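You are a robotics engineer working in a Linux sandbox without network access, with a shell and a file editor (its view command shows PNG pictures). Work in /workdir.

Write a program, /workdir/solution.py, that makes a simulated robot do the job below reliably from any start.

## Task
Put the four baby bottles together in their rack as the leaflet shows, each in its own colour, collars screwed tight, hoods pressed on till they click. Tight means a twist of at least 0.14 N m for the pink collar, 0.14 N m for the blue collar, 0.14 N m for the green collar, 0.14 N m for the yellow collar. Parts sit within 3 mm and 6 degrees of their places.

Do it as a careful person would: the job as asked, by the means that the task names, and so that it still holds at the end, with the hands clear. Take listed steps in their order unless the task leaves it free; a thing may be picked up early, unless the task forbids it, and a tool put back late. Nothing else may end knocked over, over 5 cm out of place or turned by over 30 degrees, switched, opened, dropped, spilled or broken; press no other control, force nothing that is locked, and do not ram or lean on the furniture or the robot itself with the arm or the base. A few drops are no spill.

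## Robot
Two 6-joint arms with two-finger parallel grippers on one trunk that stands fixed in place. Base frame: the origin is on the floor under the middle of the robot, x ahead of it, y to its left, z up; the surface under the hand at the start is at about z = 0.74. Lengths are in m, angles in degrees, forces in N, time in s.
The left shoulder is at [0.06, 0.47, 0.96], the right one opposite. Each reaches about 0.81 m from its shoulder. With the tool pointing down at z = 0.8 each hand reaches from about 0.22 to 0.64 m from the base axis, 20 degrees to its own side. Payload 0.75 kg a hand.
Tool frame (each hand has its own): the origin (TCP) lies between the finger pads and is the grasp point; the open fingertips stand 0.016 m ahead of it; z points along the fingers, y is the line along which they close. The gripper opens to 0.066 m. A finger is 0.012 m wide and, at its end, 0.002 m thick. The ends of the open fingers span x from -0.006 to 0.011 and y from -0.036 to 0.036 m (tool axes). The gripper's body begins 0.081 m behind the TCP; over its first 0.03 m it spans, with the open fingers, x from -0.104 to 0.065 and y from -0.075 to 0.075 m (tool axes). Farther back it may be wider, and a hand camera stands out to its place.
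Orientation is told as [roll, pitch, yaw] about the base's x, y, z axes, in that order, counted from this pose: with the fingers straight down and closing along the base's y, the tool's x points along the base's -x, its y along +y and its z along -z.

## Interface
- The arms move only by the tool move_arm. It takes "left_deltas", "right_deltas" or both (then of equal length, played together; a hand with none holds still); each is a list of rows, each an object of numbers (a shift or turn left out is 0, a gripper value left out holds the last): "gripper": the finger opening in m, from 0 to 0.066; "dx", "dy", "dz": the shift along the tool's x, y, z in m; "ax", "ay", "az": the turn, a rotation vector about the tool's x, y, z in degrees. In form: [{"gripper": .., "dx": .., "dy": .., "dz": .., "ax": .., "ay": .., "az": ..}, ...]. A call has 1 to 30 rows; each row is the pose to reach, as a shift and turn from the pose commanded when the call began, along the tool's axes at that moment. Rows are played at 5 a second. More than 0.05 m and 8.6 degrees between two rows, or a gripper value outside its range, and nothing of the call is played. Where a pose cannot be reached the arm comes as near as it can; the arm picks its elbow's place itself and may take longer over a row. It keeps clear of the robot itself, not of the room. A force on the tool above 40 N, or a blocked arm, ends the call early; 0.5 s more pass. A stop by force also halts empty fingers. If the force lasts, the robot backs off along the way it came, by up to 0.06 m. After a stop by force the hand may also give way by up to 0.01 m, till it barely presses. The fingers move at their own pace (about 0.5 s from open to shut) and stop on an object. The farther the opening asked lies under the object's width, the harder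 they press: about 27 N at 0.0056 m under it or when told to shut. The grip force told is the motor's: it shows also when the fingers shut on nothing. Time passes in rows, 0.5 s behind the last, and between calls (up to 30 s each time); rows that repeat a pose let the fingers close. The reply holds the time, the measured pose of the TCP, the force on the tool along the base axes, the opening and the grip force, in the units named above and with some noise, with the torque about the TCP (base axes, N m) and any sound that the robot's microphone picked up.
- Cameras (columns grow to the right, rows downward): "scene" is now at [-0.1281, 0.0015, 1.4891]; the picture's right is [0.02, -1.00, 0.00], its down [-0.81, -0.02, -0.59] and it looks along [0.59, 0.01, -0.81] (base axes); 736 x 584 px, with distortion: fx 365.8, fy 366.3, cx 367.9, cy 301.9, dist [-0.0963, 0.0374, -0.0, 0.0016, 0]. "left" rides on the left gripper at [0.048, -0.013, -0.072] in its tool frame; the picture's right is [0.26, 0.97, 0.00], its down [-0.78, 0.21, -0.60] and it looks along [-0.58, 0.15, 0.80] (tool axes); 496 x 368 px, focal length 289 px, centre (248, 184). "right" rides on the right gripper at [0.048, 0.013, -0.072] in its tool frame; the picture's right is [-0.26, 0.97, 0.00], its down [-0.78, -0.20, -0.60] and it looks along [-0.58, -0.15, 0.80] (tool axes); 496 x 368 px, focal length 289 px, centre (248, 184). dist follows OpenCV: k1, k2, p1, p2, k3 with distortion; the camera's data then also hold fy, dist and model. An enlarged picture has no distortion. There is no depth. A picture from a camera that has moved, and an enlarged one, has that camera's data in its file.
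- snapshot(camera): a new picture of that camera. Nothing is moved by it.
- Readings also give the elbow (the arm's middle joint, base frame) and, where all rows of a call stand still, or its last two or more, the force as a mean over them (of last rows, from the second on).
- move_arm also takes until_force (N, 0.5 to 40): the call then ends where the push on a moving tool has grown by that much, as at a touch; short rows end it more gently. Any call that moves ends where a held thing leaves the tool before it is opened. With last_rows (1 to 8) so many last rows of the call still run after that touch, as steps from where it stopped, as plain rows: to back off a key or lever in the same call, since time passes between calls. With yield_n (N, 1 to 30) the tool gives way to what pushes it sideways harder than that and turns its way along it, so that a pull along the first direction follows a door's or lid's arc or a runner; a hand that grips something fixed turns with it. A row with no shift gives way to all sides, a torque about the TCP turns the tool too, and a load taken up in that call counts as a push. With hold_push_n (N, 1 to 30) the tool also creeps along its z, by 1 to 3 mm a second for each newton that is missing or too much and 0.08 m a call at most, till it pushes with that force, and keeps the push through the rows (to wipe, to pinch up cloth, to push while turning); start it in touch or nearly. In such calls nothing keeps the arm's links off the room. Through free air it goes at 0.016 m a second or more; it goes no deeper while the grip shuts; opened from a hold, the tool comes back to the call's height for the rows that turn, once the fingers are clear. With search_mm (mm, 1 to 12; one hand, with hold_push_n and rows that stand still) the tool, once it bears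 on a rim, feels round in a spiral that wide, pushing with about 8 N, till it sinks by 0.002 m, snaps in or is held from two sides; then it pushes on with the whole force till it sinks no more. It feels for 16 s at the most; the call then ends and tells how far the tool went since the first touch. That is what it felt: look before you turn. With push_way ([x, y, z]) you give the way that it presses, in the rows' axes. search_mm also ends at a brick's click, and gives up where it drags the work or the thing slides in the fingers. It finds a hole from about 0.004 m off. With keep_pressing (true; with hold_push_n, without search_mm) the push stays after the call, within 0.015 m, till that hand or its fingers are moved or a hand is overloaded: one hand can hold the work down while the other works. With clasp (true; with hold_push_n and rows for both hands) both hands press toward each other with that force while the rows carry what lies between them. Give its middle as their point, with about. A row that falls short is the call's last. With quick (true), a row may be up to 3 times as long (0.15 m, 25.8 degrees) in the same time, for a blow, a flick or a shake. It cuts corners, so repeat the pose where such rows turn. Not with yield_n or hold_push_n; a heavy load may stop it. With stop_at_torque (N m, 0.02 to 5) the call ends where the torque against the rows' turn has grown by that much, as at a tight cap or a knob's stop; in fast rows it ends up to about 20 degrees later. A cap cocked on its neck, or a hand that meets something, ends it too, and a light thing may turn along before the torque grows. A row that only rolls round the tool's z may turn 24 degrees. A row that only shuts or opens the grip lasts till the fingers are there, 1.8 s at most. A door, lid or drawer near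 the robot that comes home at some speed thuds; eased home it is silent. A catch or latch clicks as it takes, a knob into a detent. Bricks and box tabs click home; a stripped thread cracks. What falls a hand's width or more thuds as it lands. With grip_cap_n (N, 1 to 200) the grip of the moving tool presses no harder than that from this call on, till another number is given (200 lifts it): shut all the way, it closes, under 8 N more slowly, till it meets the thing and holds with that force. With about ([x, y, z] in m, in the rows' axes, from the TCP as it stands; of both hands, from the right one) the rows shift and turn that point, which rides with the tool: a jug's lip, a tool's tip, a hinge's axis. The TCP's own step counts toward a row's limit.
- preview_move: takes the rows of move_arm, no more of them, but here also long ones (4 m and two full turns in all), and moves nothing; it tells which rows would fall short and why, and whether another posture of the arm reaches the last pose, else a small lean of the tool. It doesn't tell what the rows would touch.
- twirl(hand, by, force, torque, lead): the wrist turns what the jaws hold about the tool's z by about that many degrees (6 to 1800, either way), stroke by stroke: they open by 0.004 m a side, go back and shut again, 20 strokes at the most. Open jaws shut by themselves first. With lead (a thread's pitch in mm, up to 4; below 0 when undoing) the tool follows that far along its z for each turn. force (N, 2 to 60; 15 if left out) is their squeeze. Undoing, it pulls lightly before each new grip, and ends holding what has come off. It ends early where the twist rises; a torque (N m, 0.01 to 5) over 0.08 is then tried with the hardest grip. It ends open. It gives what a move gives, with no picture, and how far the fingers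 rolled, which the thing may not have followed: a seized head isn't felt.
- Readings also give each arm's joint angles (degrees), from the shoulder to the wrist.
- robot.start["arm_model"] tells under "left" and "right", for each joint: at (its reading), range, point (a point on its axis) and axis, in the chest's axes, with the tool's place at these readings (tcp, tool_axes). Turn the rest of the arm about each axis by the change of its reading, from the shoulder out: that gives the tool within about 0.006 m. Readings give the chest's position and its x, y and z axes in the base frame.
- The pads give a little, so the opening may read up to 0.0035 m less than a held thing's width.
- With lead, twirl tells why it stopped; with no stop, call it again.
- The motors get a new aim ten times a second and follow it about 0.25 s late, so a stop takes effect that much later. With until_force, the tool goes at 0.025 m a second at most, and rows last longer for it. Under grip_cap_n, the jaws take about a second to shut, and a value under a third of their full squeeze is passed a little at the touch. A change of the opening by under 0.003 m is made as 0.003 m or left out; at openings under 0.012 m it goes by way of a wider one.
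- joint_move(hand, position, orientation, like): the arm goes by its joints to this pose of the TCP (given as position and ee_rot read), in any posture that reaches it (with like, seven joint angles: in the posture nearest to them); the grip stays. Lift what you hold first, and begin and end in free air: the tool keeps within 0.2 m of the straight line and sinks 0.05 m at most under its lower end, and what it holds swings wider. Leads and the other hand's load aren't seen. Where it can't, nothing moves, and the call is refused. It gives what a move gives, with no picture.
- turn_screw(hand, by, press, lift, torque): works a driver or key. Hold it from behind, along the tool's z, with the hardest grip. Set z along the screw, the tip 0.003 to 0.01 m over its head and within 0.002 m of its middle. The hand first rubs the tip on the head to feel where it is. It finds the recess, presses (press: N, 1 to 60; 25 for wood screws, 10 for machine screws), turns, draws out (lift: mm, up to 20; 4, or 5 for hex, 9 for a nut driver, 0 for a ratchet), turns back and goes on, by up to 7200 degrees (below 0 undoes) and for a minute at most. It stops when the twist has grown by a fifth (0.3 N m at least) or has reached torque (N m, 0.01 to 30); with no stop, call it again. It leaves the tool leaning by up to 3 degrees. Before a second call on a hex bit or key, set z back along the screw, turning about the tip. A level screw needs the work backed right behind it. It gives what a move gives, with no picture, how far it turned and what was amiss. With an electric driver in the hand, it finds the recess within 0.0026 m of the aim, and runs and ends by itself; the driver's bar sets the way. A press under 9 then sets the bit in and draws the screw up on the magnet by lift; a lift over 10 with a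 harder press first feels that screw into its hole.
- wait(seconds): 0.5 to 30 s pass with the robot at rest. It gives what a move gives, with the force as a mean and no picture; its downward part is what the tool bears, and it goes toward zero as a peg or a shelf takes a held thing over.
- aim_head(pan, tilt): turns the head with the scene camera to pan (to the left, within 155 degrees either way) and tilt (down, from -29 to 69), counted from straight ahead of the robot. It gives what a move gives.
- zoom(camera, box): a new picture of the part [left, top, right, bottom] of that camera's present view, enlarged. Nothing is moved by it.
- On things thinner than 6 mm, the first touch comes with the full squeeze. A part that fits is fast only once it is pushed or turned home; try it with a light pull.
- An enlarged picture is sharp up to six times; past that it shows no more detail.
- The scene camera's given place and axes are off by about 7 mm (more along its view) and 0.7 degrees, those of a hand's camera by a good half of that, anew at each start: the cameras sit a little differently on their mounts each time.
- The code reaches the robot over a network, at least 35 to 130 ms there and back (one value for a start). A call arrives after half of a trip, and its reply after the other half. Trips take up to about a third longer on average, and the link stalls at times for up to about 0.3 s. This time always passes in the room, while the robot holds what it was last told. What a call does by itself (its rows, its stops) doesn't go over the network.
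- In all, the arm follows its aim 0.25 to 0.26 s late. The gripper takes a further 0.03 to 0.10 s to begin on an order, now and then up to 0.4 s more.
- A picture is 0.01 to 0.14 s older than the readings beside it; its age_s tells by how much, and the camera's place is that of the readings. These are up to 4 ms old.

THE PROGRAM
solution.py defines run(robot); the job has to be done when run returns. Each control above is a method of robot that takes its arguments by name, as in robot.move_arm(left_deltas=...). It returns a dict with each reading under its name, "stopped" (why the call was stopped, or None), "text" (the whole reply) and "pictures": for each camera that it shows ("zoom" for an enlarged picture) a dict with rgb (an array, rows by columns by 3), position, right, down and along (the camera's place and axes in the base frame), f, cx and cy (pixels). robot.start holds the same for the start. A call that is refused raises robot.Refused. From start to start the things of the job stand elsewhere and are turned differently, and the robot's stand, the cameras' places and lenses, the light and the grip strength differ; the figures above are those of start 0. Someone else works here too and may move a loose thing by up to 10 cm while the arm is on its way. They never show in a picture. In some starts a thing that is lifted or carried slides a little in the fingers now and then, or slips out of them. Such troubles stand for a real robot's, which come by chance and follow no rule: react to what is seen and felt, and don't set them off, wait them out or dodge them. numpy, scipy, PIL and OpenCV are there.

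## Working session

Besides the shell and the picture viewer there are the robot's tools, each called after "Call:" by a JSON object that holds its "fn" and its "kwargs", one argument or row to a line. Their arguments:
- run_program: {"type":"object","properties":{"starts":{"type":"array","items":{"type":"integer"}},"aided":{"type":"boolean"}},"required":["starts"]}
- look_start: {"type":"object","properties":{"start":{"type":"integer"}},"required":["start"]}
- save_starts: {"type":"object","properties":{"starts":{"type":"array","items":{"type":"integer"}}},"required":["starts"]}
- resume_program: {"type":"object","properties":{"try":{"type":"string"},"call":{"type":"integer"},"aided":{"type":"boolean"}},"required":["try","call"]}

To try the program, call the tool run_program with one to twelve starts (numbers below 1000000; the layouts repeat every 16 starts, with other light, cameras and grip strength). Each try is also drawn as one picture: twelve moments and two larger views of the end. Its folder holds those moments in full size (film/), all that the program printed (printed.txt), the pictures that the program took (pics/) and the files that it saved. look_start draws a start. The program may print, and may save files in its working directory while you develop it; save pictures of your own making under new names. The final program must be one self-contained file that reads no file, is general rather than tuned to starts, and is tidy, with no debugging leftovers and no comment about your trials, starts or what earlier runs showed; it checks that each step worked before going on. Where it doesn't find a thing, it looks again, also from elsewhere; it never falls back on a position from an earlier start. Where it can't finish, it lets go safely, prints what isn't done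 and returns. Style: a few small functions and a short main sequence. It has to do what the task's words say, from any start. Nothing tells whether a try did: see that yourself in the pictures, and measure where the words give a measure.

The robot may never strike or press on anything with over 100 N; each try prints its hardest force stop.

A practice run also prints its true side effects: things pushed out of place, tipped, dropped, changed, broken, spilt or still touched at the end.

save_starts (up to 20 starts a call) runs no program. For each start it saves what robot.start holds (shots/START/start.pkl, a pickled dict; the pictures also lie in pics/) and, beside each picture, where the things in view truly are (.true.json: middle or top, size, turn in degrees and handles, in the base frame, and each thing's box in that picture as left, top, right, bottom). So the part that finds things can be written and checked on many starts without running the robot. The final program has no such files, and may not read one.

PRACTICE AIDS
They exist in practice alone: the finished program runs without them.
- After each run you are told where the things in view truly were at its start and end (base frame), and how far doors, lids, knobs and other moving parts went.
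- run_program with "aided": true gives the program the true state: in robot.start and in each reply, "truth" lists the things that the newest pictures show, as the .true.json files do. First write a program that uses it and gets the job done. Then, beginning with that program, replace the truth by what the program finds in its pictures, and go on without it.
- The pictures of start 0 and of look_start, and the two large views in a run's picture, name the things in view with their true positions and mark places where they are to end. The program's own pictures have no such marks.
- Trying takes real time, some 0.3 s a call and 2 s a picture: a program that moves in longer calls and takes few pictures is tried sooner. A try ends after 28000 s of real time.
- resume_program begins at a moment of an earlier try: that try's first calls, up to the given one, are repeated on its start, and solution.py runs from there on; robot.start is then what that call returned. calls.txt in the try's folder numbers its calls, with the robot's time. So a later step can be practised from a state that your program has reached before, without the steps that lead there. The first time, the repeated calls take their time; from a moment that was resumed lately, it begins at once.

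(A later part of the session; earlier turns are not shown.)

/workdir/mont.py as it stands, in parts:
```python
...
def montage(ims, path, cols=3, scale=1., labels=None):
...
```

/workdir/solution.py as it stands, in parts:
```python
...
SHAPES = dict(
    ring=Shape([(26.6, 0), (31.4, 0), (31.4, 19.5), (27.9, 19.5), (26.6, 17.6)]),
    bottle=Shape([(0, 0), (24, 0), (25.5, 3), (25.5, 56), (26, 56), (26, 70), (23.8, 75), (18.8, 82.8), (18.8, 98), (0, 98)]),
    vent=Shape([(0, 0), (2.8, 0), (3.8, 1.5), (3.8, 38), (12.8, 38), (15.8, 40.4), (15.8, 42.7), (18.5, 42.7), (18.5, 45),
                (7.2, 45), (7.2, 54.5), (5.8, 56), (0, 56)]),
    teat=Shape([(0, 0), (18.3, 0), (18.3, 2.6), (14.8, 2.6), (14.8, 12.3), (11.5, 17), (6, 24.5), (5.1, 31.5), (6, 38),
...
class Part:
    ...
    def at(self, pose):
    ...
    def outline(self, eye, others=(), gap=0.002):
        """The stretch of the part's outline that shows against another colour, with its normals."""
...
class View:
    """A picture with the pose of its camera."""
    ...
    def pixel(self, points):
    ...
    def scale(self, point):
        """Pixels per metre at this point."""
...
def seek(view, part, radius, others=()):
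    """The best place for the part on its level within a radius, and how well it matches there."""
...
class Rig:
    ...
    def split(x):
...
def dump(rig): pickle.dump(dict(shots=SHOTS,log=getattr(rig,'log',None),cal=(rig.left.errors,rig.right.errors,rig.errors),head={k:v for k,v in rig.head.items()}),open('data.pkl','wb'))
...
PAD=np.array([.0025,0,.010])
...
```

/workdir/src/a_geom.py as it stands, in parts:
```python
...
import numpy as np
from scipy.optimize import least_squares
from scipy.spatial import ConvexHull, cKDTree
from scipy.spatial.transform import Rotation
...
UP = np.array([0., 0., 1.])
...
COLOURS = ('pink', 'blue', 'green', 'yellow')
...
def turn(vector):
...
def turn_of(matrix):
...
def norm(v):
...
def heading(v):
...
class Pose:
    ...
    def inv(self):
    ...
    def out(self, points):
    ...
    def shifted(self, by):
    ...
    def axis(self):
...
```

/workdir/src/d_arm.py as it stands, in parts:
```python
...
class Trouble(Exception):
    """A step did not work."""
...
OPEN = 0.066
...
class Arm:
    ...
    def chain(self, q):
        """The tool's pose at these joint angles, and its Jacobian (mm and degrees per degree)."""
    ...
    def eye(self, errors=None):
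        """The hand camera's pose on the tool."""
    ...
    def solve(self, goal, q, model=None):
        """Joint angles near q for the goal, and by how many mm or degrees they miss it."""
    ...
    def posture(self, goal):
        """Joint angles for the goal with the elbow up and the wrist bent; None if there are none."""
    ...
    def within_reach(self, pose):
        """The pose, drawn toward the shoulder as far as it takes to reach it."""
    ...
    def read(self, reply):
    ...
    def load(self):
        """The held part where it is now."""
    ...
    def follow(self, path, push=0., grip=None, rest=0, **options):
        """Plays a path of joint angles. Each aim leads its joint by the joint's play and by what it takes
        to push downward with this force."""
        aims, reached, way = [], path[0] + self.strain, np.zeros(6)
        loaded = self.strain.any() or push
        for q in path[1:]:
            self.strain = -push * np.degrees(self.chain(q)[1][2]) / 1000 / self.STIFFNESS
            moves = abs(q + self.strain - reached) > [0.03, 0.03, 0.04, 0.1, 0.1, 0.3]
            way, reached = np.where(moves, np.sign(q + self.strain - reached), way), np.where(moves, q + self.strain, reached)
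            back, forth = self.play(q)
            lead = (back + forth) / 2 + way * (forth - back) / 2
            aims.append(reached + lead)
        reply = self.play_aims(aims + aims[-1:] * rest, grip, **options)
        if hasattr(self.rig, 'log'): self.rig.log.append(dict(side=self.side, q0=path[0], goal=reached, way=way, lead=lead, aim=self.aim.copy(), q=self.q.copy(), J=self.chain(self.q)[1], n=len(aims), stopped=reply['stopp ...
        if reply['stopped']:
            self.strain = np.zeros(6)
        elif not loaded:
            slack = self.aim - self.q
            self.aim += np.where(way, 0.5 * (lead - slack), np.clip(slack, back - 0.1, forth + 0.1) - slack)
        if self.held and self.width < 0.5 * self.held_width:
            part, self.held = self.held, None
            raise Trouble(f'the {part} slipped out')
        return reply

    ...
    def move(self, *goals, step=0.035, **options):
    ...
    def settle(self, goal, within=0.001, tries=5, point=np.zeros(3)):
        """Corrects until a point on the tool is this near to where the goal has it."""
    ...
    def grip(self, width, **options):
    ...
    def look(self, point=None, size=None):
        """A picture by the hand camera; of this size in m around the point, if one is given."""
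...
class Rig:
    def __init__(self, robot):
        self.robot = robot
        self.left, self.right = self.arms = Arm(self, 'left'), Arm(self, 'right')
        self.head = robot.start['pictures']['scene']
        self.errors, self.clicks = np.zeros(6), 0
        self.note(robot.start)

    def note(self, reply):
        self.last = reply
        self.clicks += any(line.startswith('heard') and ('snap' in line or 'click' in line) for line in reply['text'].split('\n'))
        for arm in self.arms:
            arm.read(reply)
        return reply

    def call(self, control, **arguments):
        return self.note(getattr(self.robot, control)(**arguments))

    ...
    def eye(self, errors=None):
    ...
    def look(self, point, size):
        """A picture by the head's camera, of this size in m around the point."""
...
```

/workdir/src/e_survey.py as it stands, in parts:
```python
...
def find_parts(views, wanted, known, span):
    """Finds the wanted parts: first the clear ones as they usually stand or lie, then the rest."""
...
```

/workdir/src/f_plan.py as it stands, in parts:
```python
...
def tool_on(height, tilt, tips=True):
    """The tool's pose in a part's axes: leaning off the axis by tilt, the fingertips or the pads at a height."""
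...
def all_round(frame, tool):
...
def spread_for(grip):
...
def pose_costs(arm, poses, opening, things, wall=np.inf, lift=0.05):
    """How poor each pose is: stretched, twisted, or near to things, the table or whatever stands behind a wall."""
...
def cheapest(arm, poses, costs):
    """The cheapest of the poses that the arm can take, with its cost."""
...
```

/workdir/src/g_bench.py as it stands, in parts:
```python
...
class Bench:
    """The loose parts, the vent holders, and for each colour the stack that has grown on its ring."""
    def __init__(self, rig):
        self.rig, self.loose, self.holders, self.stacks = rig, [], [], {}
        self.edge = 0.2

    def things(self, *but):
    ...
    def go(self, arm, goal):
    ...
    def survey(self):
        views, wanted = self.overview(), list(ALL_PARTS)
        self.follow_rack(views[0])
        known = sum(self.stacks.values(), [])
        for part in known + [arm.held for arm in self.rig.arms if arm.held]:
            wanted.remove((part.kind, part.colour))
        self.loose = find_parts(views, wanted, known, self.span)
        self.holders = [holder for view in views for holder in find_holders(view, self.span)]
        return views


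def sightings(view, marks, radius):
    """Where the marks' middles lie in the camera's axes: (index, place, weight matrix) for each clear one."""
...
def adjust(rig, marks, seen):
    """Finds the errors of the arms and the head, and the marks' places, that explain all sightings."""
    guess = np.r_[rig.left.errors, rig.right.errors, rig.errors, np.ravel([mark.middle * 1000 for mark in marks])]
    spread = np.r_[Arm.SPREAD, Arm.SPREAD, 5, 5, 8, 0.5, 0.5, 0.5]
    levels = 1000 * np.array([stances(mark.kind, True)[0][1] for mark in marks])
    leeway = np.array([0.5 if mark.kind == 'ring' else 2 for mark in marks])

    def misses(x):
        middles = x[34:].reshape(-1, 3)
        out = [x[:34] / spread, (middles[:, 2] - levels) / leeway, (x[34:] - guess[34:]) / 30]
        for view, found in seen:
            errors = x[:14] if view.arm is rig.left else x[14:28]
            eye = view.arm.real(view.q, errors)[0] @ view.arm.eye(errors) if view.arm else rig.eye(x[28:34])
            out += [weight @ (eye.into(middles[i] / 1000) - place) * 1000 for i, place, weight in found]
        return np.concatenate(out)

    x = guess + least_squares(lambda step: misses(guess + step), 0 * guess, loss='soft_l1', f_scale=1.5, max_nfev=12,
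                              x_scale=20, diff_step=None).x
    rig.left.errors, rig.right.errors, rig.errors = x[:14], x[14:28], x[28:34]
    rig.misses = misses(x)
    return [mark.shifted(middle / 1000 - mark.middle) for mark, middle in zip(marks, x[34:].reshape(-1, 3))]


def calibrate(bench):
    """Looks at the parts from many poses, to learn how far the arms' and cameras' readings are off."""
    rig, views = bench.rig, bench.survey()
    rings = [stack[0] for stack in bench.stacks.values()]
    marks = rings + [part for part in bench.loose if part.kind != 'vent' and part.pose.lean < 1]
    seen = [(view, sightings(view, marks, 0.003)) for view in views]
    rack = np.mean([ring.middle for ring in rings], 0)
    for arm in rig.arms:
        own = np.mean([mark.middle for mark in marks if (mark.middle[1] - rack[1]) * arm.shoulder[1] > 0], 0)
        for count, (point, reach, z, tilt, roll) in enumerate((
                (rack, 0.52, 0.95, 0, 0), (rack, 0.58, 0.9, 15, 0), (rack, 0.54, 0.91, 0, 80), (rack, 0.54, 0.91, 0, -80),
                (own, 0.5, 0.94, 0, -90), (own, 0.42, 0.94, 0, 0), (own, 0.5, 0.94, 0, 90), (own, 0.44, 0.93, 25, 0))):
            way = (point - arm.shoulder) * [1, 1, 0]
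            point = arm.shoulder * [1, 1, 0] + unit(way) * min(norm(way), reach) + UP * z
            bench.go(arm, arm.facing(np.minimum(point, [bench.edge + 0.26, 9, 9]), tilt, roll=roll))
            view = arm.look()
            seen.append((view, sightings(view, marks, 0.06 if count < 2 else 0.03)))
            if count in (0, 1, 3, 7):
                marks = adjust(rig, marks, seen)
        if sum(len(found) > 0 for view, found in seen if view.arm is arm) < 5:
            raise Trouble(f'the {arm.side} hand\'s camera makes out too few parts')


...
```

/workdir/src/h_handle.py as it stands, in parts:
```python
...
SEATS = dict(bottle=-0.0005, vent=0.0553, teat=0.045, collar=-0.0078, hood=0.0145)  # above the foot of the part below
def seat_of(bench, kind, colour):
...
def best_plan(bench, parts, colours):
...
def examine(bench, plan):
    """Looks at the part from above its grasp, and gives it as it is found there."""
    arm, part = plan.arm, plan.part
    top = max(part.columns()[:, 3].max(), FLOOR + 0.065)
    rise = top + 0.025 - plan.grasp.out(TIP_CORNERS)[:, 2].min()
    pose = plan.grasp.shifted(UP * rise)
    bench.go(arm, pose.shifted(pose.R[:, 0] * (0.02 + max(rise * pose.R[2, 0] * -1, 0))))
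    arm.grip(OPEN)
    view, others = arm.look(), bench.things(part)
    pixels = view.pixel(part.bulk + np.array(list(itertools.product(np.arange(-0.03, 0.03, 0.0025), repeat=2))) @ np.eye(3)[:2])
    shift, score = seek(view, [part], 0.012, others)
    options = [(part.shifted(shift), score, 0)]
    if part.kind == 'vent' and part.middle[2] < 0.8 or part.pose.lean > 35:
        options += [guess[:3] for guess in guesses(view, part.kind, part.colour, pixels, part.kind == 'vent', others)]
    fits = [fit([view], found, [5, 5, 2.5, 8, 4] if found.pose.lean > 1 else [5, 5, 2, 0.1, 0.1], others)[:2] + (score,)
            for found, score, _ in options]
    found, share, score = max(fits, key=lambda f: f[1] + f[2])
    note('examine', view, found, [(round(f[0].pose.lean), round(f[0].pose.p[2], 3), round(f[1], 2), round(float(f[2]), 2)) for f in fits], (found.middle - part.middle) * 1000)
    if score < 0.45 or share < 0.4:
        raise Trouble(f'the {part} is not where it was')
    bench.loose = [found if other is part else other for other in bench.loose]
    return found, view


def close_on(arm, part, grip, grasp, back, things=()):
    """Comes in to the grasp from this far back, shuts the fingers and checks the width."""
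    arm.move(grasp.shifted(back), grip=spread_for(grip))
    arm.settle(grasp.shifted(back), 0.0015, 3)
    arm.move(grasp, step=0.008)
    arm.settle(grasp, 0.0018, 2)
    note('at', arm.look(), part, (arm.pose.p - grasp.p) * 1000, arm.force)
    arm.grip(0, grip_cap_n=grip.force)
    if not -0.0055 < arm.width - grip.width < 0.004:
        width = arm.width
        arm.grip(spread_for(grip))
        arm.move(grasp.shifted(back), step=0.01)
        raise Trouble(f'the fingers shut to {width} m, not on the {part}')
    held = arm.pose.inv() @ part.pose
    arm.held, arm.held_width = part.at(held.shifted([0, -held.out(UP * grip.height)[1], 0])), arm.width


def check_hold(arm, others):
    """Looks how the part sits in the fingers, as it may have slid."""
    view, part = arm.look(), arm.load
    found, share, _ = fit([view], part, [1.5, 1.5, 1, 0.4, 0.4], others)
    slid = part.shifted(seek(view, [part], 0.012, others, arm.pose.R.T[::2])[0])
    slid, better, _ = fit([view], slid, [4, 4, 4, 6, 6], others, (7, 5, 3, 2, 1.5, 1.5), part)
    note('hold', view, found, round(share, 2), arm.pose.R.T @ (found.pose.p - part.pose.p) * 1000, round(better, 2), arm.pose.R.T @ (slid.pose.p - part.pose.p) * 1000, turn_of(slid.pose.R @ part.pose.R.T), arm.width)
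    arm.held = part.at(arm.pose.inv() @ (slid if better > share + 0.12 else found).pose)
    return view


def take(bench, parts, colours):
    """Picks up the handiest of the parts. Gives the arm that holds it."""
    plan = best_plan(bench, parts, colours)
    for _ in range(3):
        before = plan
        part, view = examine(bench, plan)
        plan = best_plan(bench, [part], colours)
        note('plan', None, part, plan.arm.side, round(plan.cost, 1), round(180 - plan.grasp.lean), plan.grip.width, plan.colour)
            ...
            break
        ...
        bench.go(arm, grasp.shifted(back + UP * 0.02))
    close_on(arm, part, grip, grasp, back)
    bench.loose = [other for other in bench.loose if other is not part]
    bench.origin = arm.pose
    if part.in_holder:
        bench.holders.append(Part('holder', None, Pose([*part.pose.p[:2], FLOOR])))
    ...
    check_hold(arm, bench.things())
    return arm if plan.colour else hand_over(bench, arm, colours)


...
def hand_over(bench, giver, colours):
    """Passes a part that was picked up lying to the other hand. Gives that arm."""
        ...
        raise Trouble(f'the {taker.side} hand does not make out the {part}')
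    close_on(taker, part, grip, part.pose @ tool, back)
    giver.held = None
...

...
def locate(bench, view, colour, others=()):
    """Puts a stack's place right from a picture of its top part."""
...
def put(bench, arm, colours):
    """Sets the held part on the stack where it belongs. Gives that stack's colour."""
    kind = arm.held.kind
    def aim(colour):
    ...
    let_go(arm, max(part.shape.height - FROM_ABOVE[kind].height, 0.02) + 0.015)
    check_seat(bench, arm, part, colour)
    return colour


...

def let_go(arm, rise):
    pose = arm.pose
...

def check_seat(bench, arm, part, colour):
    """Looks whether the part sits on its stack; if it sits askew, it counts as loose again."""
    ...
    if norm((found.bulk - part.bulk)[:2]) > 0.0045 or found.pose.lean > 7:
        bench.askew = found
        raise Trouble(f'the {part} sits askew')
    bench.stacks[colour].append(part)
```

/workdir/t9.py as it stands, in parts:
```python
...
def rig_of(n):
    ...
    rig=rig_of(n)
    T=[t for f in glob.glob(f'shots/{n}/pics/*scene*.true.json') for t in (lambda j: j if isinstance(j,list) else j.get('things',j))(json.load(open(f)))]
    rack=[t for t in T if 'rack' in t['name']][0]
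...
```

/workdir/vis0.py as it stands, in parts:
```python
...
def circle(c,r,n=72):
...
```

```bash
cd /workdir && cat > src/i_work.py <<'EOF'


# ---------------------------------------------------------------- drawing the rack within reach

def rack_pose(bench):
    feet = np.array([stack[0].pose.p for stack in bench.stacks.values()])
    spokes = (feet - feet.mean(0)) @ [1, 1j, 0]
    return Pose(feet.mean(0), turn(UP * np.angle(-(spokes ** 4).sum(), deg=True) / 4))


def rack_goal(bench):
    """A place near the table's edge, as near to the robot's middle as the trays leave room for."""
    rack, ys = rack_pose(bench).p, np.array([part.middle[1] for part in bench.loose])
    right, left = ys[ys < rack[1]].max(initial=-1) + 0.15, ys[ys > rack[1]].min(initial=1) - 0.15
    return Pose([bench.edge + 0.085, np.clip(0, right, left) if right < left else (right + left) / 2, rack[2]])


def pinch_plan(bench, goal):
    """The arm, and its tool's pose on the rack, that can pinch two rings together and draw them to the goal."""
    rack, options = rack_pose(bench), []
    for arm, tilt in itertools.product(bench.rig.arms, range(-20, 51, 5)):
        tools = [side @ Pose([0.045, 0, 0], flip.R) @ tool_on(0.006, tilt) for side in SPINS[::6] for flip in SPINS[::12]]
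        costs = sum(pose_costs(arm, [place @ tool for tool in tools], 0.05, bench.loose) for place in (rack, goal))
        options += [(cost + 0.3 * abs(tilt), arm, tool) for cost, tool in zip(costs, tools) if cost < np.inf]
    for _, arm, tool in sorted(options, key=lambda option: option[0]):
        first, last = arm.posture(rack @ tool), arm.posture(goal @ tool)
        if first is not None and last is not None and abs(last - first).max() < 120:
            return arm, tool
    raise Trouble('the rack is out of reach')


def draw_rack(bench):
    """Slides the empty rack to where both hands reach all of its rings."""
    for _ in range(4):
        goal = rack_goal(bench)
        note('rack', None, None, rack_pose(bench).p, heading(rack_pose(bench).R[:, 0]), goal.p, bench.edge)
        if norm(goal.p - rack_pose(bench).p) < 0.018:
            return
        arm, tool = pinch_plan(bench, goal)
        bench.go(arm, (rack_pose(bench) @ tool).shifted(UP * 0.09))
        arm.grip(0.05)
        locate_rack(bench, arm.look())
        rack = rack_pose(bench)
        close_on(arm, Grip(0.04, 0, 20), rack @ tool, UP * 0.022, 0.05, 'rack')
        arm.move(*[Pose(rack.p + share * (goal.p - rack.p), turn(turn_of(rack.R) * (1 - share))) @ tool
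                   for share in np.linspace(0.1, 1, 10)], step=0.008)
        note('drawn', arm.look(), None, arm.side, (arm.pose.p - (goal @ tool).p) * 1000, arm.force, arm.rig.last['stopped'])
        let_go(arm, 0.04)
        bench.survey()


def locate_rack(bench, view):
    rings = [stack[0] for stack in bench.stacks.values()]
    shift, score = seek(view, rings, 0.012)
    note('rings', view, None, round(float(score), 2), shift * 1000)
    if score < 0.3:
        raise Trouble('the rack is not where it was')
    bench.stacks = {ring.colour: [ring.shifted(shift)] for ring in rings}


# ---------------------------------------------------------------- screwing and pressing

LEDGE = 0.0135  # the step of a collar above its foot: the fingertips bear on it, and later the hood
THREAD = 0.0055  # how far a collar goes down till it seats
PITCH = 0.004
TIGHT = 0.2  # N m as read, which leaves a margin for the reading's friction and noise


def bearing(height, tilt):
    """The tool's pose in a part's axes in which its fingertips bear on a face at this height."""
    tool = tool_on(height, tilt)
    tip = tool.out(np.array([PAD[0] + min(tilt, 10) * 0.0004, 0, 0.016]))
    return tool.shifted(-tip * [1, 1, 0])


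def stroke_plan(bench, colour):
    """The arm, the tool's pose on the collar, and the angles of the longest stroke round the bottle."""
    stack, options = bench.stacks[colour], []
    for arm, tilt in itertools.product(bench.rig.arms, range(0, 31, 5)):
        tool, middle = bearing(LEDGE, tilt), heading(stack[-1].pose.p - arm.shoulder)
        for half in range(120, 19, -10):
            angles = middle + np.arange(half, -half - 1, -5)
            poses = [Pose(stack[-1].pose.p, turn(UP * angle)) @ tool for angle in angles[::2]]
            if max(map(arm.stretch, poses)) < 0.588:
                cost = pose_costs(arm, poses, 0.05, bench.things(*stack), lift=0).max()
                if cost < 20 and all(arm.posture(pose) is not None for pose in (poses[0], poses[-1])):
                    options.append((300 / half + 0.4 * tilt + 0.3 * cost, arm, tool, angles))
                    break
    if not options:
        raise Trouble(f'the {stack[-1]} is out of reach')
    return min(options, key=lambda option: option[0])[1:]


def grip_collar(arm, pose):
    """Sets the fingertips on the collar's step and grips what stands above it."""
    for _ in range(3):
        arm.move(pose.shifted(UP * 0.009), grip=0.0505)
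        arm.settle(pose.shifted(UP * 0.009), 0.001, 3)
        arm.move(pose, step=0.005)
        arm.move(pose, push=3)
        arm.grip(0, grip_cap_n=200)
        note('ledge', None, None, (arm.pose.p - pose.p) * 1000, arm.width, arm.force)
        if 0.04 < arm.width < 0.047:
            return
        arm.grip(0.056)
    raise Trouble('the fingers do not find the collar\'s step')


def stroke(arm, poses, push):
    """Turns the collar through the poses, pressing the bottle into its ring so that it does not turn along.
    Gives the number of poses passed and the twist at the end."""
    arm.move(poses[0], push=push / 2)
    arm.move(poses[0], push=push)
    for first in range(1, len(poses), 8):
        reply = arm.move(*poses[first:first + 8], push=push, stop_at_torque=0.25)
        note('turn', None, None, first, push, (arm.pose.p - poses[first:first + 8][-1].p) * 1000, round(arm.twist, 2), arm.force, arm.width, reply['stopped'])
        if reply['stopped'] or -arm.twist > TIGHT + 0.05:
            break
    return min(first + 8, len(poses)) - 1, -arm.twist


def screw(bench, colour):
    """Screws a collar down, stroke by stroke, till it is tight."""
    arm, tool, angles = stroke_plan(bench, colour)
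    hover = Pose(bench.stacks[colour][-1].pose.p + UP * 0.06, turn(UP * angles.mean())) @ tool
    bench.go(arm, hover.shifted(hover.R[:, 0] * [0.02, 0.02, 0]))
    arm.grip(OPEN)
    locate(bench, arm.look(), colour)
    *_, teat, collar = bench.stacks[colour]
    seated = teat.pose.p + UP * (SEATS['collar'] - THREAD)
    note('strokes', None, collar, arm.side, round(180 - tool.lean), len(angles) * 5 - 5)
    arm.move(hover)
    turned, foot = 0, collar.pose.p[2]
    while turned < 1300:
        heights = np.maximum(foot - np.arange(len(angles)) * PITCH / 72, seated[2])
        poses = [Pose([*seated[:2], z], turn(UP * angle)) @ tool for z, angle in zip(heights, angles)]
        arm.move(*[pose.shifted(UP * 0.011) for pose in poses[len(poses) // 2 if not turned else passed::-4]])
        grip_collar(arm, poses[0])
        passed, twist = stroke(arm, poses, 12 if turned + 5 * len(angles) < 400 else 24 if turned < 800 else 30)
        turned, foot = turned + 5 * passed, heights[passed]
        above = (arm.pose @ tool.inv()).p[2] - seated[2]
        note('stroke', arm.rig.look(seated, 0.2), None, turned, round(above * 1000, 1), round(twist, 2))
        let_go(arm, 0.009, 0.054)
        if twist > TIGHT and above < 0.0025:
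            bench.stacks[colour][-1] = collar.at(Pose(seated))
            bench.done.add(str(collar))
            return
    raise Trouble(f'the {collar} does not get tight')


def press(bench, colour):
    """Presses a hood down with the fingertips till it clicks."""
    rig, stack, options = bench.rig, bench.stacks[colour], []
    for arm, tilt in itertools.product(rig.arms, range(0, 41, 5)):
        poses = all_round(stack[-1].pose, bearing(stack[-1].shape.height, tilt))
        cost, pose = cheapest(arm, poses, pose_costs(arm, poses, 0.016, bench.things(*stack)))
        options.append((cost + 0.4 * tilt - 2 * (not arm.parked), arm, pose))
    _, arm, pose = min(options, key=lambda option: option[0])
    if pose is None:
        raise Trouble(f'the {stack[-1]} is out of reach')
    bench.go(arm, pose.shifted(UP * 0.045 + pose.R[:, 0] * [0.02, 0.02, 0]))
    arm.grip(OPEN)
    locate(bench, arm.look(), colour)
    pose, clicks = pose.shifted(bench.stacks[colour][-1].pose.p - stack[-1].pose.p), rig.clicks
    arm.move(pose.shifted(UP * 0.01), grip=0.016)
    arm.settle(pose.shifted(UP * 0.01), 0.0015, 3)
    arm.move(pose, step=0.005)
    for push in (6, 12, 18, 24, 29, 33):
        stopped = arm.move(pose, pose, push=push)['stopped']
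        note('press', None, None, arm.side, round(180 - pose.lean), push, (arm.pose.p - pose.p) * 1000, arm.force, rig.clicks - clicks, stopped)
        if stopped or rig.clicks > clicks:
            break
    arm.move(pose, pose.shifted(UP * 0.03), step=0.01)
    if rig.clicks == clicks:
        raise Trouble(f'the {stack[-1]} does not click')
    bench.done.add(str(stack[-1]))
EOF
cat > src/z_main.py <<'EOF'


# ---------------------------------------------------------------- the job

ORDER = ('ring', 'bottle', 'vent', 'teat', 'collar', 'hood')
FASTEN = dict(collar=screw, hood=press)


def unfastened(bench, colour):
    top = bench.stacks[colour][-1]
    return top.kind in FASTEN and str(top) not in bench.done


def next_move(bench, kind):
    """Does the next thing for this step of the leaflet. Gives False if there is nothing left."""
    for colour in COLOURS:
        if bench.stacks[colour][-1].kind == kind and unfastened(bench, colour):
            FASTEN[kind](bench, colour)
            return True
    colours = [c for c in COLOURS if len(bench.stacks[c]) == ORDER.index(kind) and not unfastened(bench, c)]
    if colours:
        arm = bench.carrier() or take(bench, bench.find(kind, colours), colours)
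        put(bench, arm if held_from_above(arm) else hand_over(bench, arm, colours), colours)
    return bool(colours)


def recover(bench, give_up):
    """Frees the hands after a trouble and looks anew; a part that is still held is set down only on giving up."""
    for arm in bench.rig.arms:
        if not arm.held and not arm.parked:
            let_go(arm, 0.02)
        elif arm.held and give_up:
            set_down(bench, arm)
    bench.survey()


def persist(bench, work, troubles):
    """Repeats the work as long as it says there is more, through up to this many troubles."""
    in_a_row = 0
    while troubles:
        try:
            if in_a_row and bench.stacks:
                recover(bench, in_a_row % 2 == 0)
            if not work(bench):
                return True
            in_a_row = 0
        except (Trouble, bench.rig.robot.Refused) as trouble:
            print(f'Trouble: {trouble}.')
            troubles, in_a_row = troubles - 1, in_a_row + 1
    persist(bench, lambda bench: recover(bench, True), 1) if bench.carrier() and in_a_row > 1 else None
    return False


def run(robot):
    bench = Bench(Rig(robot))
    if persist(bench, look_round, 3):
        persist(bench, draw_rack, 4)
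        for kind in ORDER[1:]:
            persist(bench, lambda bench: next_move(bench, kind), 10)
    persist(bench, lambda bench: recover(bench, True), 2)
    for colour in COLOURS:
        stack = bench.stacks.get(colour, [None])
        lacks = [f'{stack[-1].kind} not fastened'] * (len(stack) > 1 and unfastened(bench, colour))
        lacks += [f'no {kind}' for kind in ORDER[len(stack):]]
        print(f'{colour}: ' + ('not done: ' + ', '.join(lacks) if lacks else 'done'))
EOF
python3 - <<'EOF'
import re
def sub(f,a,b,n=1):
    s=open(f).read(); assert a in s,(f,a); open(f,'w').write(s.replace(a,b,n))
f='src/g_bench.py'
sub(f,"""        self.edge = 0.2
""","""        self.edge, self.askew, self.origin, self.done = 0.2, [], None, set()

    def carrier(self):
        return next((arm for arm in self.rig.arms if arm.held), None)

    def find(self, kind, colours):
        \"\"\"The loose parts of this kind that fit one of these stacks; those that sit askew on a stack come first.\"\"\"
        parts = [part for part in self.askew or self.loose if part.kind == kind and part.colour in (kind, *colours)]
        if not parts:
            raise Trouble(f'no {kind} is to be seen')
        return parts

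    def replace(self, part, found):
        self.loose, self.askew = ([found if other is part else other for other in parts if found or other is not part]
                                  for parts in (self.loose, self.askew))
""")
sub(f,"""        known = sum(self.stacks.values(), [])
""","""        known = sum(self.stacks.values(), self.askew)
""")
sub(f,"self.loose = find_parts(views, wanted, known, self.span)","self.loose = find_parts(views, wanted, known, self.span) + self.askew")
sub(f,"""        return views
""","""        note('survey', views, self.things(), len(self.loose), 'of', len(wanted), len(self.holders))
        return views
""")
sub(f,"""    x = guess + least_squares(lambda step: misses(guess + step), 0 * guess, loss='soft_l1', f_scale=1.5, max_nfev=12,
                              x_scale=20, diff_step=None).x
""","""    x = guess
    for _ in range(4):
        r = misses(x)
        J = np.array([misses(x + 0.01 * e) - r for e in np.eye(len(x))]).T / 0.01
        step = np.zeros(len(x))
        for _ in range(5):
            w = (1 + ((r + J @ step) / 1.5) ** 2) ** -0.5
            step = -np.linalg.solve((J.T * w) @ J, (J.T * w) @ r)
        x = x + step
""")
sub(f,"    rig.misses = misses(x)\n","    note('adjust', None, None, [len(f) for _, f in seen], np.percentile(abs(misses(x)[34 + 4 * len(marks):]), [50, 90, 100]), '\\n', x[:14], '\\n', x[14:28], x[28:34])\n")
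sub(f,"            seen.append((view, sightings(view, marks, 0.06 if count < 2 else 0.03)))\n","            seen.append((view, sightings(view, marks, 0.06 if count < 2 else 0.03)))\n            note('cal', view, marks, len(seen[-1][1]))\n")
sub('src/a_geom.py',"from scipy.optimize import least_squares\n","")
f='src/h_handle.py'
sub(f,"    bench.loose = [found if other is part else other for other in bench.loose]\n    return found, view","    bench.replace(part, found)\n    return found")
sub(f,"part, view = examine(bench, plan)","part = examine(bench, plan)")
sub(f,"""    if score < 0.45 or share < 0.4:
        raise Trouble(f'the {part} is not where it was')""","""    if score < 0.45 or share < 0.4:
        bench.replace(part, None)
        raise Trouble(f'the {part} is not where it was')""")
s=open(f).read()
a=s.index('def close_on'); b=s.index('def check_hold')
s=s[:a]+'''def close_on(arm, grip, grasp, back, opening, name):
    """Comes in to the grasp from this far back, shuts the fingers and checks the width."""
    arm.move(grasp.shifted(back), grip=opening)
    arm.settle(grasp.shifted(back), 0.0015, 3)
    arm.move(grasp, step=0.008)
    arm.settle(grasp, 0.0018, 2)
    note('at', arm.look(), None, (arm.pose.p - grasp.p) * 1000, arm.force)
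    arm.grip(0, grip_cap_n=grip.force)
    if not -0.0055 < arm.width - grip.width < 0.005:
        width = arm.width
        arm.grip(opening)
        arm.move(grasp.shifted(back), step=0.01)
        raise Trouble(f'the fingers shut to {width} m, not on the {name}')


def take_hold(arm, part, grip, grasp, back):
    close_on(arm, grip, grasp, back, spread_for(grip), part)
    held = arm.pose.inv() @ part.pose
    arm.held, arm.held_width = part.at(held.shifted([0, -held.out(UP * grip.height)[1], 0])), arm.width


def held_from_above(arm):
    return arm.held.pose.axis[2] < -0.6


'''+s[b:]
s=s.replace("""    close_on(arm, part, grip, grasp, back)
    bench.loose = [other for other in bench.loose if other is not part]
    bench.origin = arm.pose
""","""    take_hold(arm, part, grip, grasp, back)
    bench.replace(part, None)
    bench.origin = part.pose
""")
s=s.replace("    return arm if plan.colour else hand_over(bench, arm, colours)\n","    return arm\n")
s=s.replace("close_on(taker, part, grip, part.pose @ tool, back)","take_hold(taker, part, grip, part.pose @ tool, back)")
s=s.replace('''Gives that stack's colour."""''','''"""''').replace('where it belongs. """','where it belongs."""')
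s=s.replace("    check_seat(bench, arm, part, colour)\n    return colour\n","    check_seat(bench, arm, part, colour)\n")
a=s.index('def let_go'); b=s.index('def check_seat')
s=s[:a]+'''def let_go(arm, rise, opening=None):
    pose = arm.pose
    arm.move(pose, pose)
    arm.held = None
    arm.grip(opening or min(arm.width + 0.014, OPEN))
    arm.move(arm.within_reach(pose.shifted(UP * rise)), step=0.012)


def set_down(bench, arm):
    """Sets the held part down where it was taken, or else behind the rack."""
    spots = [bench.origin.p, rack_pose(bench).p + [0.135, np.sign(arm.shoulder[1]) * 0.04, 0]]
    places = [Pose([*spot[:2], FLOOR + 0.002]) for spot in spots] if held_from_above(arm) else [bench.origin]
    for place in places[bench.origin.p[2] > FLOOR + 0.015 and len(places) > 1:]:
        poses = all_round(place, arm.held.pose.inv())
        cost, pose = cheapest(arm, poses, pose_costs(arm, poses, arm.width + 0.014, bench.things()))
        if cost < 60:
            bench.go(arm, pose.shifted(UP * 0.06))
            arm.move(pose, step=0.008)
            return let_go(arm, 0.06)
    raise Trouble(f'there is no place to set the {arm.held} down')


'''+s[b:]
s=s.replace("        bench.askew = found\n","        bench.askew.append(found)\n")
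open(f,'w').write(s)
sub('src/d_arm.py',"        if hasattr(self.rig, 'log'): self.rig.log.append(dict(side=self.side, q0=path[0], goal=reached, way=way, lead=lead, aim=self.aim.copy(), q=self.q.copy(), J=self.chain(self.q)[1], n=len(aims), stopped=reply['stopped'], loaded=loaded))\n","")
sub('src/d_arm.py',"self.note(robot.start)","self.hear(robot.start)")
sub('src/d_arm.py',"def note(self, reply)","def hear(self, reply)")
sub('src/d_arm.py',"return self.note(getattr","return self.hear(getattr")
EOF
grep -n "Refused" -r runs/*/solution.py | head -3; cat runs/015_start0/calls.txt | tail -5; tail -5 runs/015_start0/printed.txt
```

```text
237 282.4 s zoom
238 283.7 s move_arm
239 283.8 s snapshot
240 283.9 s zoom
241 284.1 s zoom
  5 t=282.3 p=[396.9   10.89 917.09] F=[5.0, -2.4, 38.3] T=[0.3, 0.17, 0.02] g=0.0175,0.7 []
    T blue hood [0.396, 0.015, 0.874] -129.0 1
    T blue feeding bottle [0.395, 0.017, 0.798] 111.0 0
    T blue collar [0.395, 0.017, 0.845] 20.0 0
    T blue hood [0.395, 0.017, 0.874] -129.0 0
```

```bash
cd /workdir && df -h . | tail -1 && cat > dbg.py <<'EOF'


# ---- debug tail
import pickle, os, time, traceback
np.set_printoptions(precision=2, suppress=True, linewidth=200)
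SHOTS, DBG = [], dict(calls=0, truth=[], states={})
def plain(p): return p and (p.kind, p.colour, p.pose.p, p.pose.R)
def unplain(t): return t and Part(t[0], t[1], Pose(t[2], t[3]))
def fmt(x):
    if isinstance(x, np.ndarray): return '[' + ' '.join(f'{v:.3f}' if abs(x).max() < 1.3 else f'{v:.1f}' for v in x.ravel()) + ']'
    return f'{x:.4g}' if isinstance(x, float) else str(x)
def note(tag, view, part, *info):
    rig = DBG['rig']; parts = part if isinstance(part, list) else [part] if part else []
    extra = ''
    if view is not None and len(parts) == 1:
        T = [t for t in DBG['truth'] if parts[0].kind.replace('ring', 'rack') in t['name'] and norm(np.array(t['centre']) - parts[0].middle) < .03]
        if T: extra = f" | T d={fmt((parts[0].middle - T[0]['centre']) * 1000 + 1e-9)} tilt {T[0]['tilt']}"
    for v in view if isinstance(view, list) else [view] if view is not None else []:
        SHOTS.append(dict(tag=tag, jpg=cv2.imencode('.png', v.rgb.astype(np.uint8))[1], f=v.f, cx=v.centre[0] + .5, cy=v.centre[1] + .5, p=v.pose.p, R=v.pose.R,
                          side=v.arm and v.arm.side, q=getattr(v, 'q', None), tool=v.arm and (v.arm.pose.p, v.arm.pose.R), width=v.arm and v.arm.width, parts=[plain(p) for p in parts], truth=DBG['truth']))
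    print(f"{rig.last['time_s']:.0f}s c{DBG['calls']}", f'#{len(SHOTS) - 1}' if view is not None else '', tag, parts[0] if len(parts) == 1 else '', *map(fmt, info), extra)
class Proxy:
    def __init__(self, robot): self.real, self.start, self.Refused = robot, robot.start, robot.Refused
    def __getattr__(self, name):
        def call(**kw):
            DBG['calls'] += 1
            r = getattr(self.real, name)(**kw)
            if r.get('pictures') and 'truth' in r: DBG['truth'] = r['truth']
            heard = [l for l in r['text'].split('\n') if l.startswith('heard')]
            if heard or r.get('stopped'): print('   !', name, heard, r.get('stopped'))
            return r
        return call
def save_state(bench, tag):
    rig = bench.rig
    DBG['states'][DBG['calls']] = dict(tag=tag, errors=rig.errors, head=rig.head if not DBG['states'] else None,
        arms=[dict(errors=a.errors, aim=a.aim.copy(), strain=a.strain, held=plain(a.held), held_width=a.held_width, parked=a.parked) for a in rig.arms],
        loose=[plain(p) for p in bench.loose], holders=[plain(p) for p in bench.holders], askew=[plain(p) for p in bench.askew],
        stacks={c: [plain(p) for p in s] for c, s in bench.stacks.items()}, edge=bench.edge, done=set(bench.done), origin=bench.origin and (bench.origin.p, bench.origin.R))
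    print(f"== {tag} t={rig.last['time_s']:.0f} call {DBG['calls']} cpu {time.process_time():.0f}")
def load_state(bench, D, call):
    S, rig = D['states'][call], bench.rig
    rig.errors, rig.head = S['errors'], D['head']
    for a, s in zip(rig.arms, S['arms']): a.__dict__.update(s); a.held = unplain(s['held'])
    bench.loose, bench.holders, bench.askew = ([unplain(p) for p in S[k]] for k in ('loose', 'holders', 'askew'))
    bench.stacks = {c: [unplain(p) for p in s] for c, s in S['stacks'].items()}; bench.edge, bench.done = S['edge'], S['done']
    bench.origin = S['origin'] and Pose(*S['origin']); DBG['calls'] = call
_run, _next_move, _draw_rack, _look_round, _Bench, _Rig = run, next_move, draw_rack, look_round, Bench, Rig
class Halt(Exception): pass
def next_move(bench, kind):
    save_state(bench, kind)
    if OPT.get('until') == kind or OPT.get('moves', 1e9) <= 0: raise Halt()
    more = _next_move(bench, kind)
    if more and 'moves' in OPT: OPT['moves'] -= 1
    return more
def draw_rack(bench):
    if 'resume' in OPT and DBG['D']['states'][OPT['resume'][1]]['tag'] != 'rack': return
    save_state(bench, 'rack'); return _draw_rack(bench)
def look_round(bench):
    if 'resume' not in OPT: return _look_round(bench)
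    load_state(bench, DBG['D'], OPT['resume'][1]); bench.rig.call('wait', seconds=.5)
def Rig(robot):
    rig = _Rig.__new__(_Rig); DBG['rig'] = rig; rig.__init__(robot); return rig
def run(robot):
    proxy = Proxy(robot)
    if 'resume' in OPT:
        DBG['D'] = pickle.load(open(f"/workdir/runs/{OPT['resume'][0]}/data.pkl", 'rb')); proxy.start = DBG['D']['start']
    try: _run(proxy)
    except Halt: pass
    except Exception: traceback.print_exc(); print(traceback.format_exc())
    finally: pickle.dump(dict(shots=SHOTS, states=DBG['states'], start=proxy.start, head=DBG['rig'].head), open('data.pkl', 'wb'))
EOF
cat > build.sh <<'EOF'
#!/bin/bash
# build.sh "dict(...)" : src + debug tail with OPT (until=kind, moves=n, resume=(run,call)); build.sh : final (note lines stripped)
if [ -z "$1" ]; then cat src/*.py | grep -v '^ *note(' > solution.py; else (cat src/*.py dbg.py; echo "OPT = $1") > solution.py; fi; python3 -m py_compile solution.py
EOF
cat > dev.py <<'EOF'
import glob, pickle, json, sys
def note(tag, view, part, *info): print('  ', tag, part if not isinstance(part, list) else '', *info)
exec('\n'.join(open(f).read() for f in sorted(glob.glob('/workdir/src/*.py'))), globals())
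from mont import montage
np.set_printoptions(precision=2,suppress=True,linewidth=170)
def unplain(t): return t and Part(t[0], t[1], Pose(t[2], t[3]))
def loadpic(path):
    p=json.load(open(path[:-4]+'.json')); p['rgb']=cv2.imread(path)[:,:,::-1].copy(); return p
def draw(view, parts, scale=1, col=(255,0,0), im=None, gap=.002):
    if im is None: im = cv2.resize(view.rgb.astype(np.uint8), None, fx=scale, fy=scale, interpolation=cv2.INTER_CUBIC)
    for s in parts:
        for u in view.pixel(s.outline(view.pose.p,[o for o in parts if o is not s],gap)[0]):
            if np.abs(u).max() < 1e4: cv2.circle(im, tuple(int(a) for a in np.round(((u + .5) * scale - .5) * 16)), 12, col, -1, cv2.LINE_AA, 4)
    return im
def truth_parts(T):
    out=[]
    for t in T:
        n=t['name'].split(); kind={'tube':'vent'}.get(n[-1],n[-1]); col=n[0] if n[0] in COLOURS else kind
        if kind=='rack':
            R=turn([0,0,t['yaw']+90])
            out+=[Part('ring',c,Pose(np.r_[t['centre'][:2],.769-SHAPES['ring'].height]+R@[a*.045,b*.045,0])) for c,a,b in (('pink',1,1),('blue',1,-1),('green',-1,1),('yellow',-1,-1))]
        elif t['tilt']==0: out.append(Part(kind,col,Pose(np.r_[t['centre'][:2],t['foot_top_z'][0]])))
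    return out
def shot_view(s):
    if 'jpg' in s: s=dict(s,rgb=cv2.imdecode(s['jpg'],1))
    v=View(s,Pose(s['p'],s['R'])); v.tag=s['tag']; v.tool=s['tool'] and Pose(*s['tool']); v.side=s['side']; v.width=s.get('width'); v.q=s.get('q'); v.parts=[unplain(p) for p in s.get('parts',[])]; v.truth=s.get('truth'); return v
def run_data(name):
    D=pickle.load(open(glob.glob(f'/workdir/runs/{name}*/data.pkl')[0] if name[-1]=='_' else f'/workdir/runs/{name}/data.pkl','rb')); return D
def bench_of(D, call):
    class R: start=D['start']
    rig=Rig(R); bench=Bench(rig); S=D['states'][call]
    rig.errors, rig.head = S['errors'], D['head']
    for a, s in zip(rig.arms, S['arms']): a.__dict__.update(s); a.held = unplain(s['held']); a.q=a.aim.copy()
    bench.loose, bench.holders, bench.askew = ([unplain(p) for p in S[k]] for k in ('loose', 'holders', 'askew'))
    bench.stacks = {c: [unplain(p) for p in s] for c, s in S['stacks'].items()}; bench.edge, bench.done = S['edge'], S['done']
    return bench
EOF
cat > show.py <<'EOF'
"""show.py RUN 3,5-8,tag cols width [crop]: montage of noted views with outlines -> v/a.png"""
from dev import *
D=run_data(sys.argv[1]); ids=[]
for p in sys.argv[2].split(','):
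    if p[0].isdigit(): a=p.split('-'); ids+=range(int(a[0]),int(a[-1])+1)
    else: ids+=[i for i,s in enumerate(D['shots']) if s['tag']==p]
w=int(sys.argv[4]) if len(sys.argv)>4 else 400; ims=[]
for i in ids:
    v=shot_view(D['shots'][i])
    if len(sys.argv)>5 and len(v.parts)==1:
        c=v.pixel(v.parts[0].middle); h=int(v.scale(v.parts[0].middle)*float(sys.argv[5])/2); s=w/(2*h)
        im=draw(v,v.parts,s); M=np.float32([[1,0,w/2-c[0]*s],[0,1,w*3/8-c[1]*s]]); ims.append(cv2.warpAffine(im,M,(w,w*3//4)))
    else: ims.append(cv2.resize(draw(v,v.parts,w/v.size[0],gap=.003),(w,w*3//4)))
montage(ims,'v/a.png',int(sys.argv[3]) if len(sys.argv)>3 else 4,labels=[f'{i} {D["shots"][i]["tag"]}' for i in ids])
EOF
cat > t10.py <<'EOF'
from t9 import *
import time
for n in (0,5,11,12,10):
    rig=rig_of(n); b=Bench(rig)
    T=[t for f in glob.glob(f'shots/{n}/pics/*scene*.true.json') for t in (lambda j: j if isinstance(j,list) else j.get('things',j))(json.load(open(f)))]
    P=truth_parts(T); b.stacks={p.colour:[p] for p in P if p.kind=='ring'}; b.loose=[p for p in P if p.kind!='ring']
    b.edge=min(t['centre'][0] for t in T)-.08
    t=time.time(); g=rack_goal(b); arm,tool=pinch_plan(b,g); print(n,rack_pose(b).p,g.p,arm.side,round(180-tool.lean),arm.posture(rack_pose(b)@tool),arm.posture(g@tool),round(time.time()-t,1))
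    M=g@rack_pose(b).inv(); b.stacks={c:[Part('ring',c,Pose(M.out(s[0].pose.p)))] for c,s in b.stacks.items()}
    for kind in ORDER[1:]:
        cols=list(COLOURS)
        while cols:
            parts=[p for p in b.loose if p.kind==kind and p.colour in (kind,*cols)]
            if parts:
                t=time.time()
                try:
                    pl=best_plan(b,parts,cols); c=pl.colour; b.replace(pl.part,None); print('   ',pl.part,pl.part.pose.p,pl.arm.side,round(pl.cost,1),round(180-pl.grasp.lean),c,round(time.time()-t,1))
                except Trouble as e: print(e); c=cols[0]
            else: c=cols[0]
            cols.remove(c); b.stacks[c].append(Part(kind,c if kind not in('vent','teat') else kind,seat_of(b,kind,c)))
            if kind=='collar':
                t=time.time(); arm,tool,ang=stroke_plan(b,c); print('    screw',c,arm.side,round(180-tool.lean),len(ang)*5-5,round(time.time()-t,1))
EOF
python3 t10.py
```

```text
/dev/vda        252G  1.8G   80G   3% /
0 [0.47 0.14 0.75] [0.35 0.07 0.75] left 0 [ 41.7   56.72  53.49  -0.02  69.83 -32.34] [ 56.87  50.79  65.39  -0.02  63.87 -33.16] 0.1
    pink bottle [0.57 0.33 0.74] left 0.4 15 pink 0.7
    yellow bottle [0.57 0.41 0.74] left 0.5 10 yellow 0.5
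    green bottle [0.56 0.5  0.74] left 0.5 10 green 0.3
    blue bottle [0.48 0.45 0.74] left 0.5 10 blue 0.2
    vent [ 0.49 -0.34  0.74] right 0.4 10 yellow 1.1
    vent [ 0.49 -0.17  0.75] right 0.7 15 blue 0.8
    vent [ 0.57 -0.08  0.75] right 2.0 25 green 0.5
    vent [ 0.62 -0.17  0.74] right 3.3 35 pink 0.1
    teat [ 0.42 -0.25  0.74] right 0.4 10 yellow 1.8
    teat [ 0.35 -0.17  0.74] right 0.6 15 blue 1.3
    teat [ 0.58 -0.34  0.74] right 2.0 25 green 0.9
    teat [ 0.42 -0.09  0.74] right 3.3 35 pink 0.7
    blue collar [ 0.49 -0.08  0.74] right 0.6 15 blue 1.3
    screw blue left 0 240 0.3
    pink collar [ 0.35 -0.27  0.74] right 4.2 35 pink 0.3
    screw pink left 0 240 0.2
    screw green left 0 240 0.2
    screw yellow left 0 240 0.4
    pink hood [0.35 0.49 0.74] left 0.5 10 pink 1.0
5 [0.56 0.03 0.75] [0.45 0.   0.75] left 25 [ 49.78  61.21  47.56 -22.43  56.3   58.84] [ 60.89  52.09  66.06 -27.68  52.5   76.11] 0.1
    yellow bottle [0.66 0.31 0.74] left 1.1 20 yellow 0.3
    green bottle [0.69 0.39 0.74] left 2.0 25 green 0.2
    pink bottle [0.66 0.22 0.74] left 2.5 30 pink 0.1
    blue bottle [0.55 0.35 0.74] left 3.0 35 blue 0.1
    vent [ 0.67 -0.35  0.75] right 1.1 20 blue 0.3
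    teat [ 0.52 -0.34  0.74] right 0.4 10 yellow 0.9
    teat [ 0.45 -0.24  0.74] right 1.0 20 blue 0.7
    teat [ 0.53 -0.18  0.74] right 1.7 20 green 0.4
    teat [ 0.65 -0.43  0.74] right 3.6 35 pink 0.1
    blue collar [ 0.6  -0.18  0.74] right 1.1 20 blue 0.6
    screw blue right 15 80 0.1
    pink collar [ 0.45 -0.34  0.74] right 4.7 35 pink 0.4
    screw pink left 15 80 0.1
    screw green left 0 240 0.3
    screw yellow right 0 240 0.3
    pink hood [0.47 0.41 0.74] left 1.2 20 pink 0.4
11 [0.58 0.1  0.75] [0.46 0.01 0.75] left 15 [ 29.49  57.54  52.79  11.73  59.07 -47.67] [ 41.86  51.63  64.69  13.68  54.36 -55.27] 0.1
    green bottle [0.66 0.44 0.74] left 0.6 15 green 0.3
    yellow bottle [0.66 0.36 0.74] left 1.3 20 yellow 0.2
    pink bottle [0.66 0.27 0.74] left 1.8 25 pink 0.1
    blue bottle [0.56 0.41 0.74] left 3.2 35 blue 0.1
    vent [ 0.65 -0.37  0.74] right 0.7 15 yellow 0.4
    vent [ 0.68 -0.22  0.75] right 2.4 30 blue 0.2
    vent [ 0.68 -0.14  0.75] right 3.6 40 green 0.1
    teat [ 0.54 -0.33  0.74] right 0.5 10 yellow 1.3
    teat [ 0.46 -0.22  0.74] right 1.7 25 blue 0.9
    teat [ 0.53 -0.14  0.74] right 1.9 25 green 0.6
    teat [ 0.55 -0.41  0.74] right 4.7 40 pink 0.1
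    blue collar [ 0.6  -0.14  0.74] right 1.6 25 blue 0.4
    screw blue right 20 80 0.1
    pink collar [ 0.46 -0.3   0.74] right 7.9 40 pink 0.4
    screw pink left 15 80 0.1
    screw green left 0 240 0.3
    screw yellow right 0 240 0.4
    pink hood [0.46 0.46 0.74] left 1.1 20 pink 0.5
12 [0.61 0.05 0.75] [0.45 0.   0.75] left 25 [ 30.11  65.96  37.93  19.91  59.15 -51.66] [ 40.74  48.48  73.39  27.1   44.55 -66.54] 0.1
    green bottle [0.64 0.39 0.74] left 0.6 10 green 0.3
    yellow bottle [0.64 0.3  0.74] left 1.1 20 yellow 0.2
    pink bottle [0.63 0.22 0.74] left 1.4 20 pink 0.1
    blue bottle [0.53 0.35 0.74] left 3.5 35 blue 0.1
    vent [ 0.6  -0.27  0.75] right 0.6 10 yellow 0.4
    vent [ 0.67 -0.19  0.75] right 3.0 35 blue 0.1
    teat [ 0.54 -0.34  0.74] right 0.4 10 yellow 1.0
    teat [ 0.53 -0.19  0.74] right 1.0 20 blue 0.6
    teat [ 0.61 -0.33  0.74] right 1.7 20 green 0.4
    teat [ 0.46 -0.27  0.74] right 4.2 35 pink 0.2
    blue collar [ 0.6  -0.19  0.74] right 1.1 20 blue 0.6
    screw blue right 15 80 0.1
    pink collar [ 0.47 -0.44  0.74] right 9.6 35 pink 0.3
    screw pink left 15 80 0.1
    screw green left 0 240 0.3
    screw yellow right 0 240 0.3
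    pink hood [0.45 0.4  0.74] left 1.1 20 pink 0.4
10 [ 0.48 -0.04  0.75] [ 0.41 -0.03  0.75] right 0 [ 43.24  57.64  51.63  -0.03  70.76 -35.79] [ 48.61  49.44  68.06  -0.03  62.53 -41.42] 0.1
    yellow bottle [0.58 0.2  0.74] left 0.6 15 yellow 0.3
    blue bottle [0.52 0.29 0.74] left 0.6 10 blue 0.2
    pink bottle [0.61 0.12 0.74] left 2.3 30 pink 0.1
    green bottle [0.61 0.29 0.74] left 3.1 35 green 0.0
    vent [ 0.55 -0.37  0.75] right 0.4 10 green 0.6
    vent [ 0.62 -0.29  0.75] right 0.5 15 blue 0.5
    vent [ 0.63 -0.52  0.74] right 0.8 15 pink 0.4
    vent [ 0.62 -0.37  0.75] right 1.9 25 yellow 0.1
    teat [ 0.41 -0.37  0.74] right 0.3 10 green 0.9
    teat [ 0.55 -0.46  0.74] right 0.4 10 blue 0.7
    teat [ 0.41 -0.58  0.74] right 0.5 10 pink 0.5
    teat [ 0.48 -0.29  0.74] right 2.0 25 yellow 0.2
    blue collar [ 0.55 -0.29  0.74] right 0.5 10 blue 0.8
    screw blue left 0 240 0.4
    pink collar [ 0.41 -0.46  0.74] right 0.6 10 pink 0.6
    screw pink right 0 240 0.3
    screw green right 0 240 0.3
    screw yellow left 15 100 0.2
    pink hood [0.41 0.31 0.74] left 2.3 25 pink 0.5
```

```bash
cd /workdir && ./build.sh "dict(until='vent')"
```

```text
(no output)
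```

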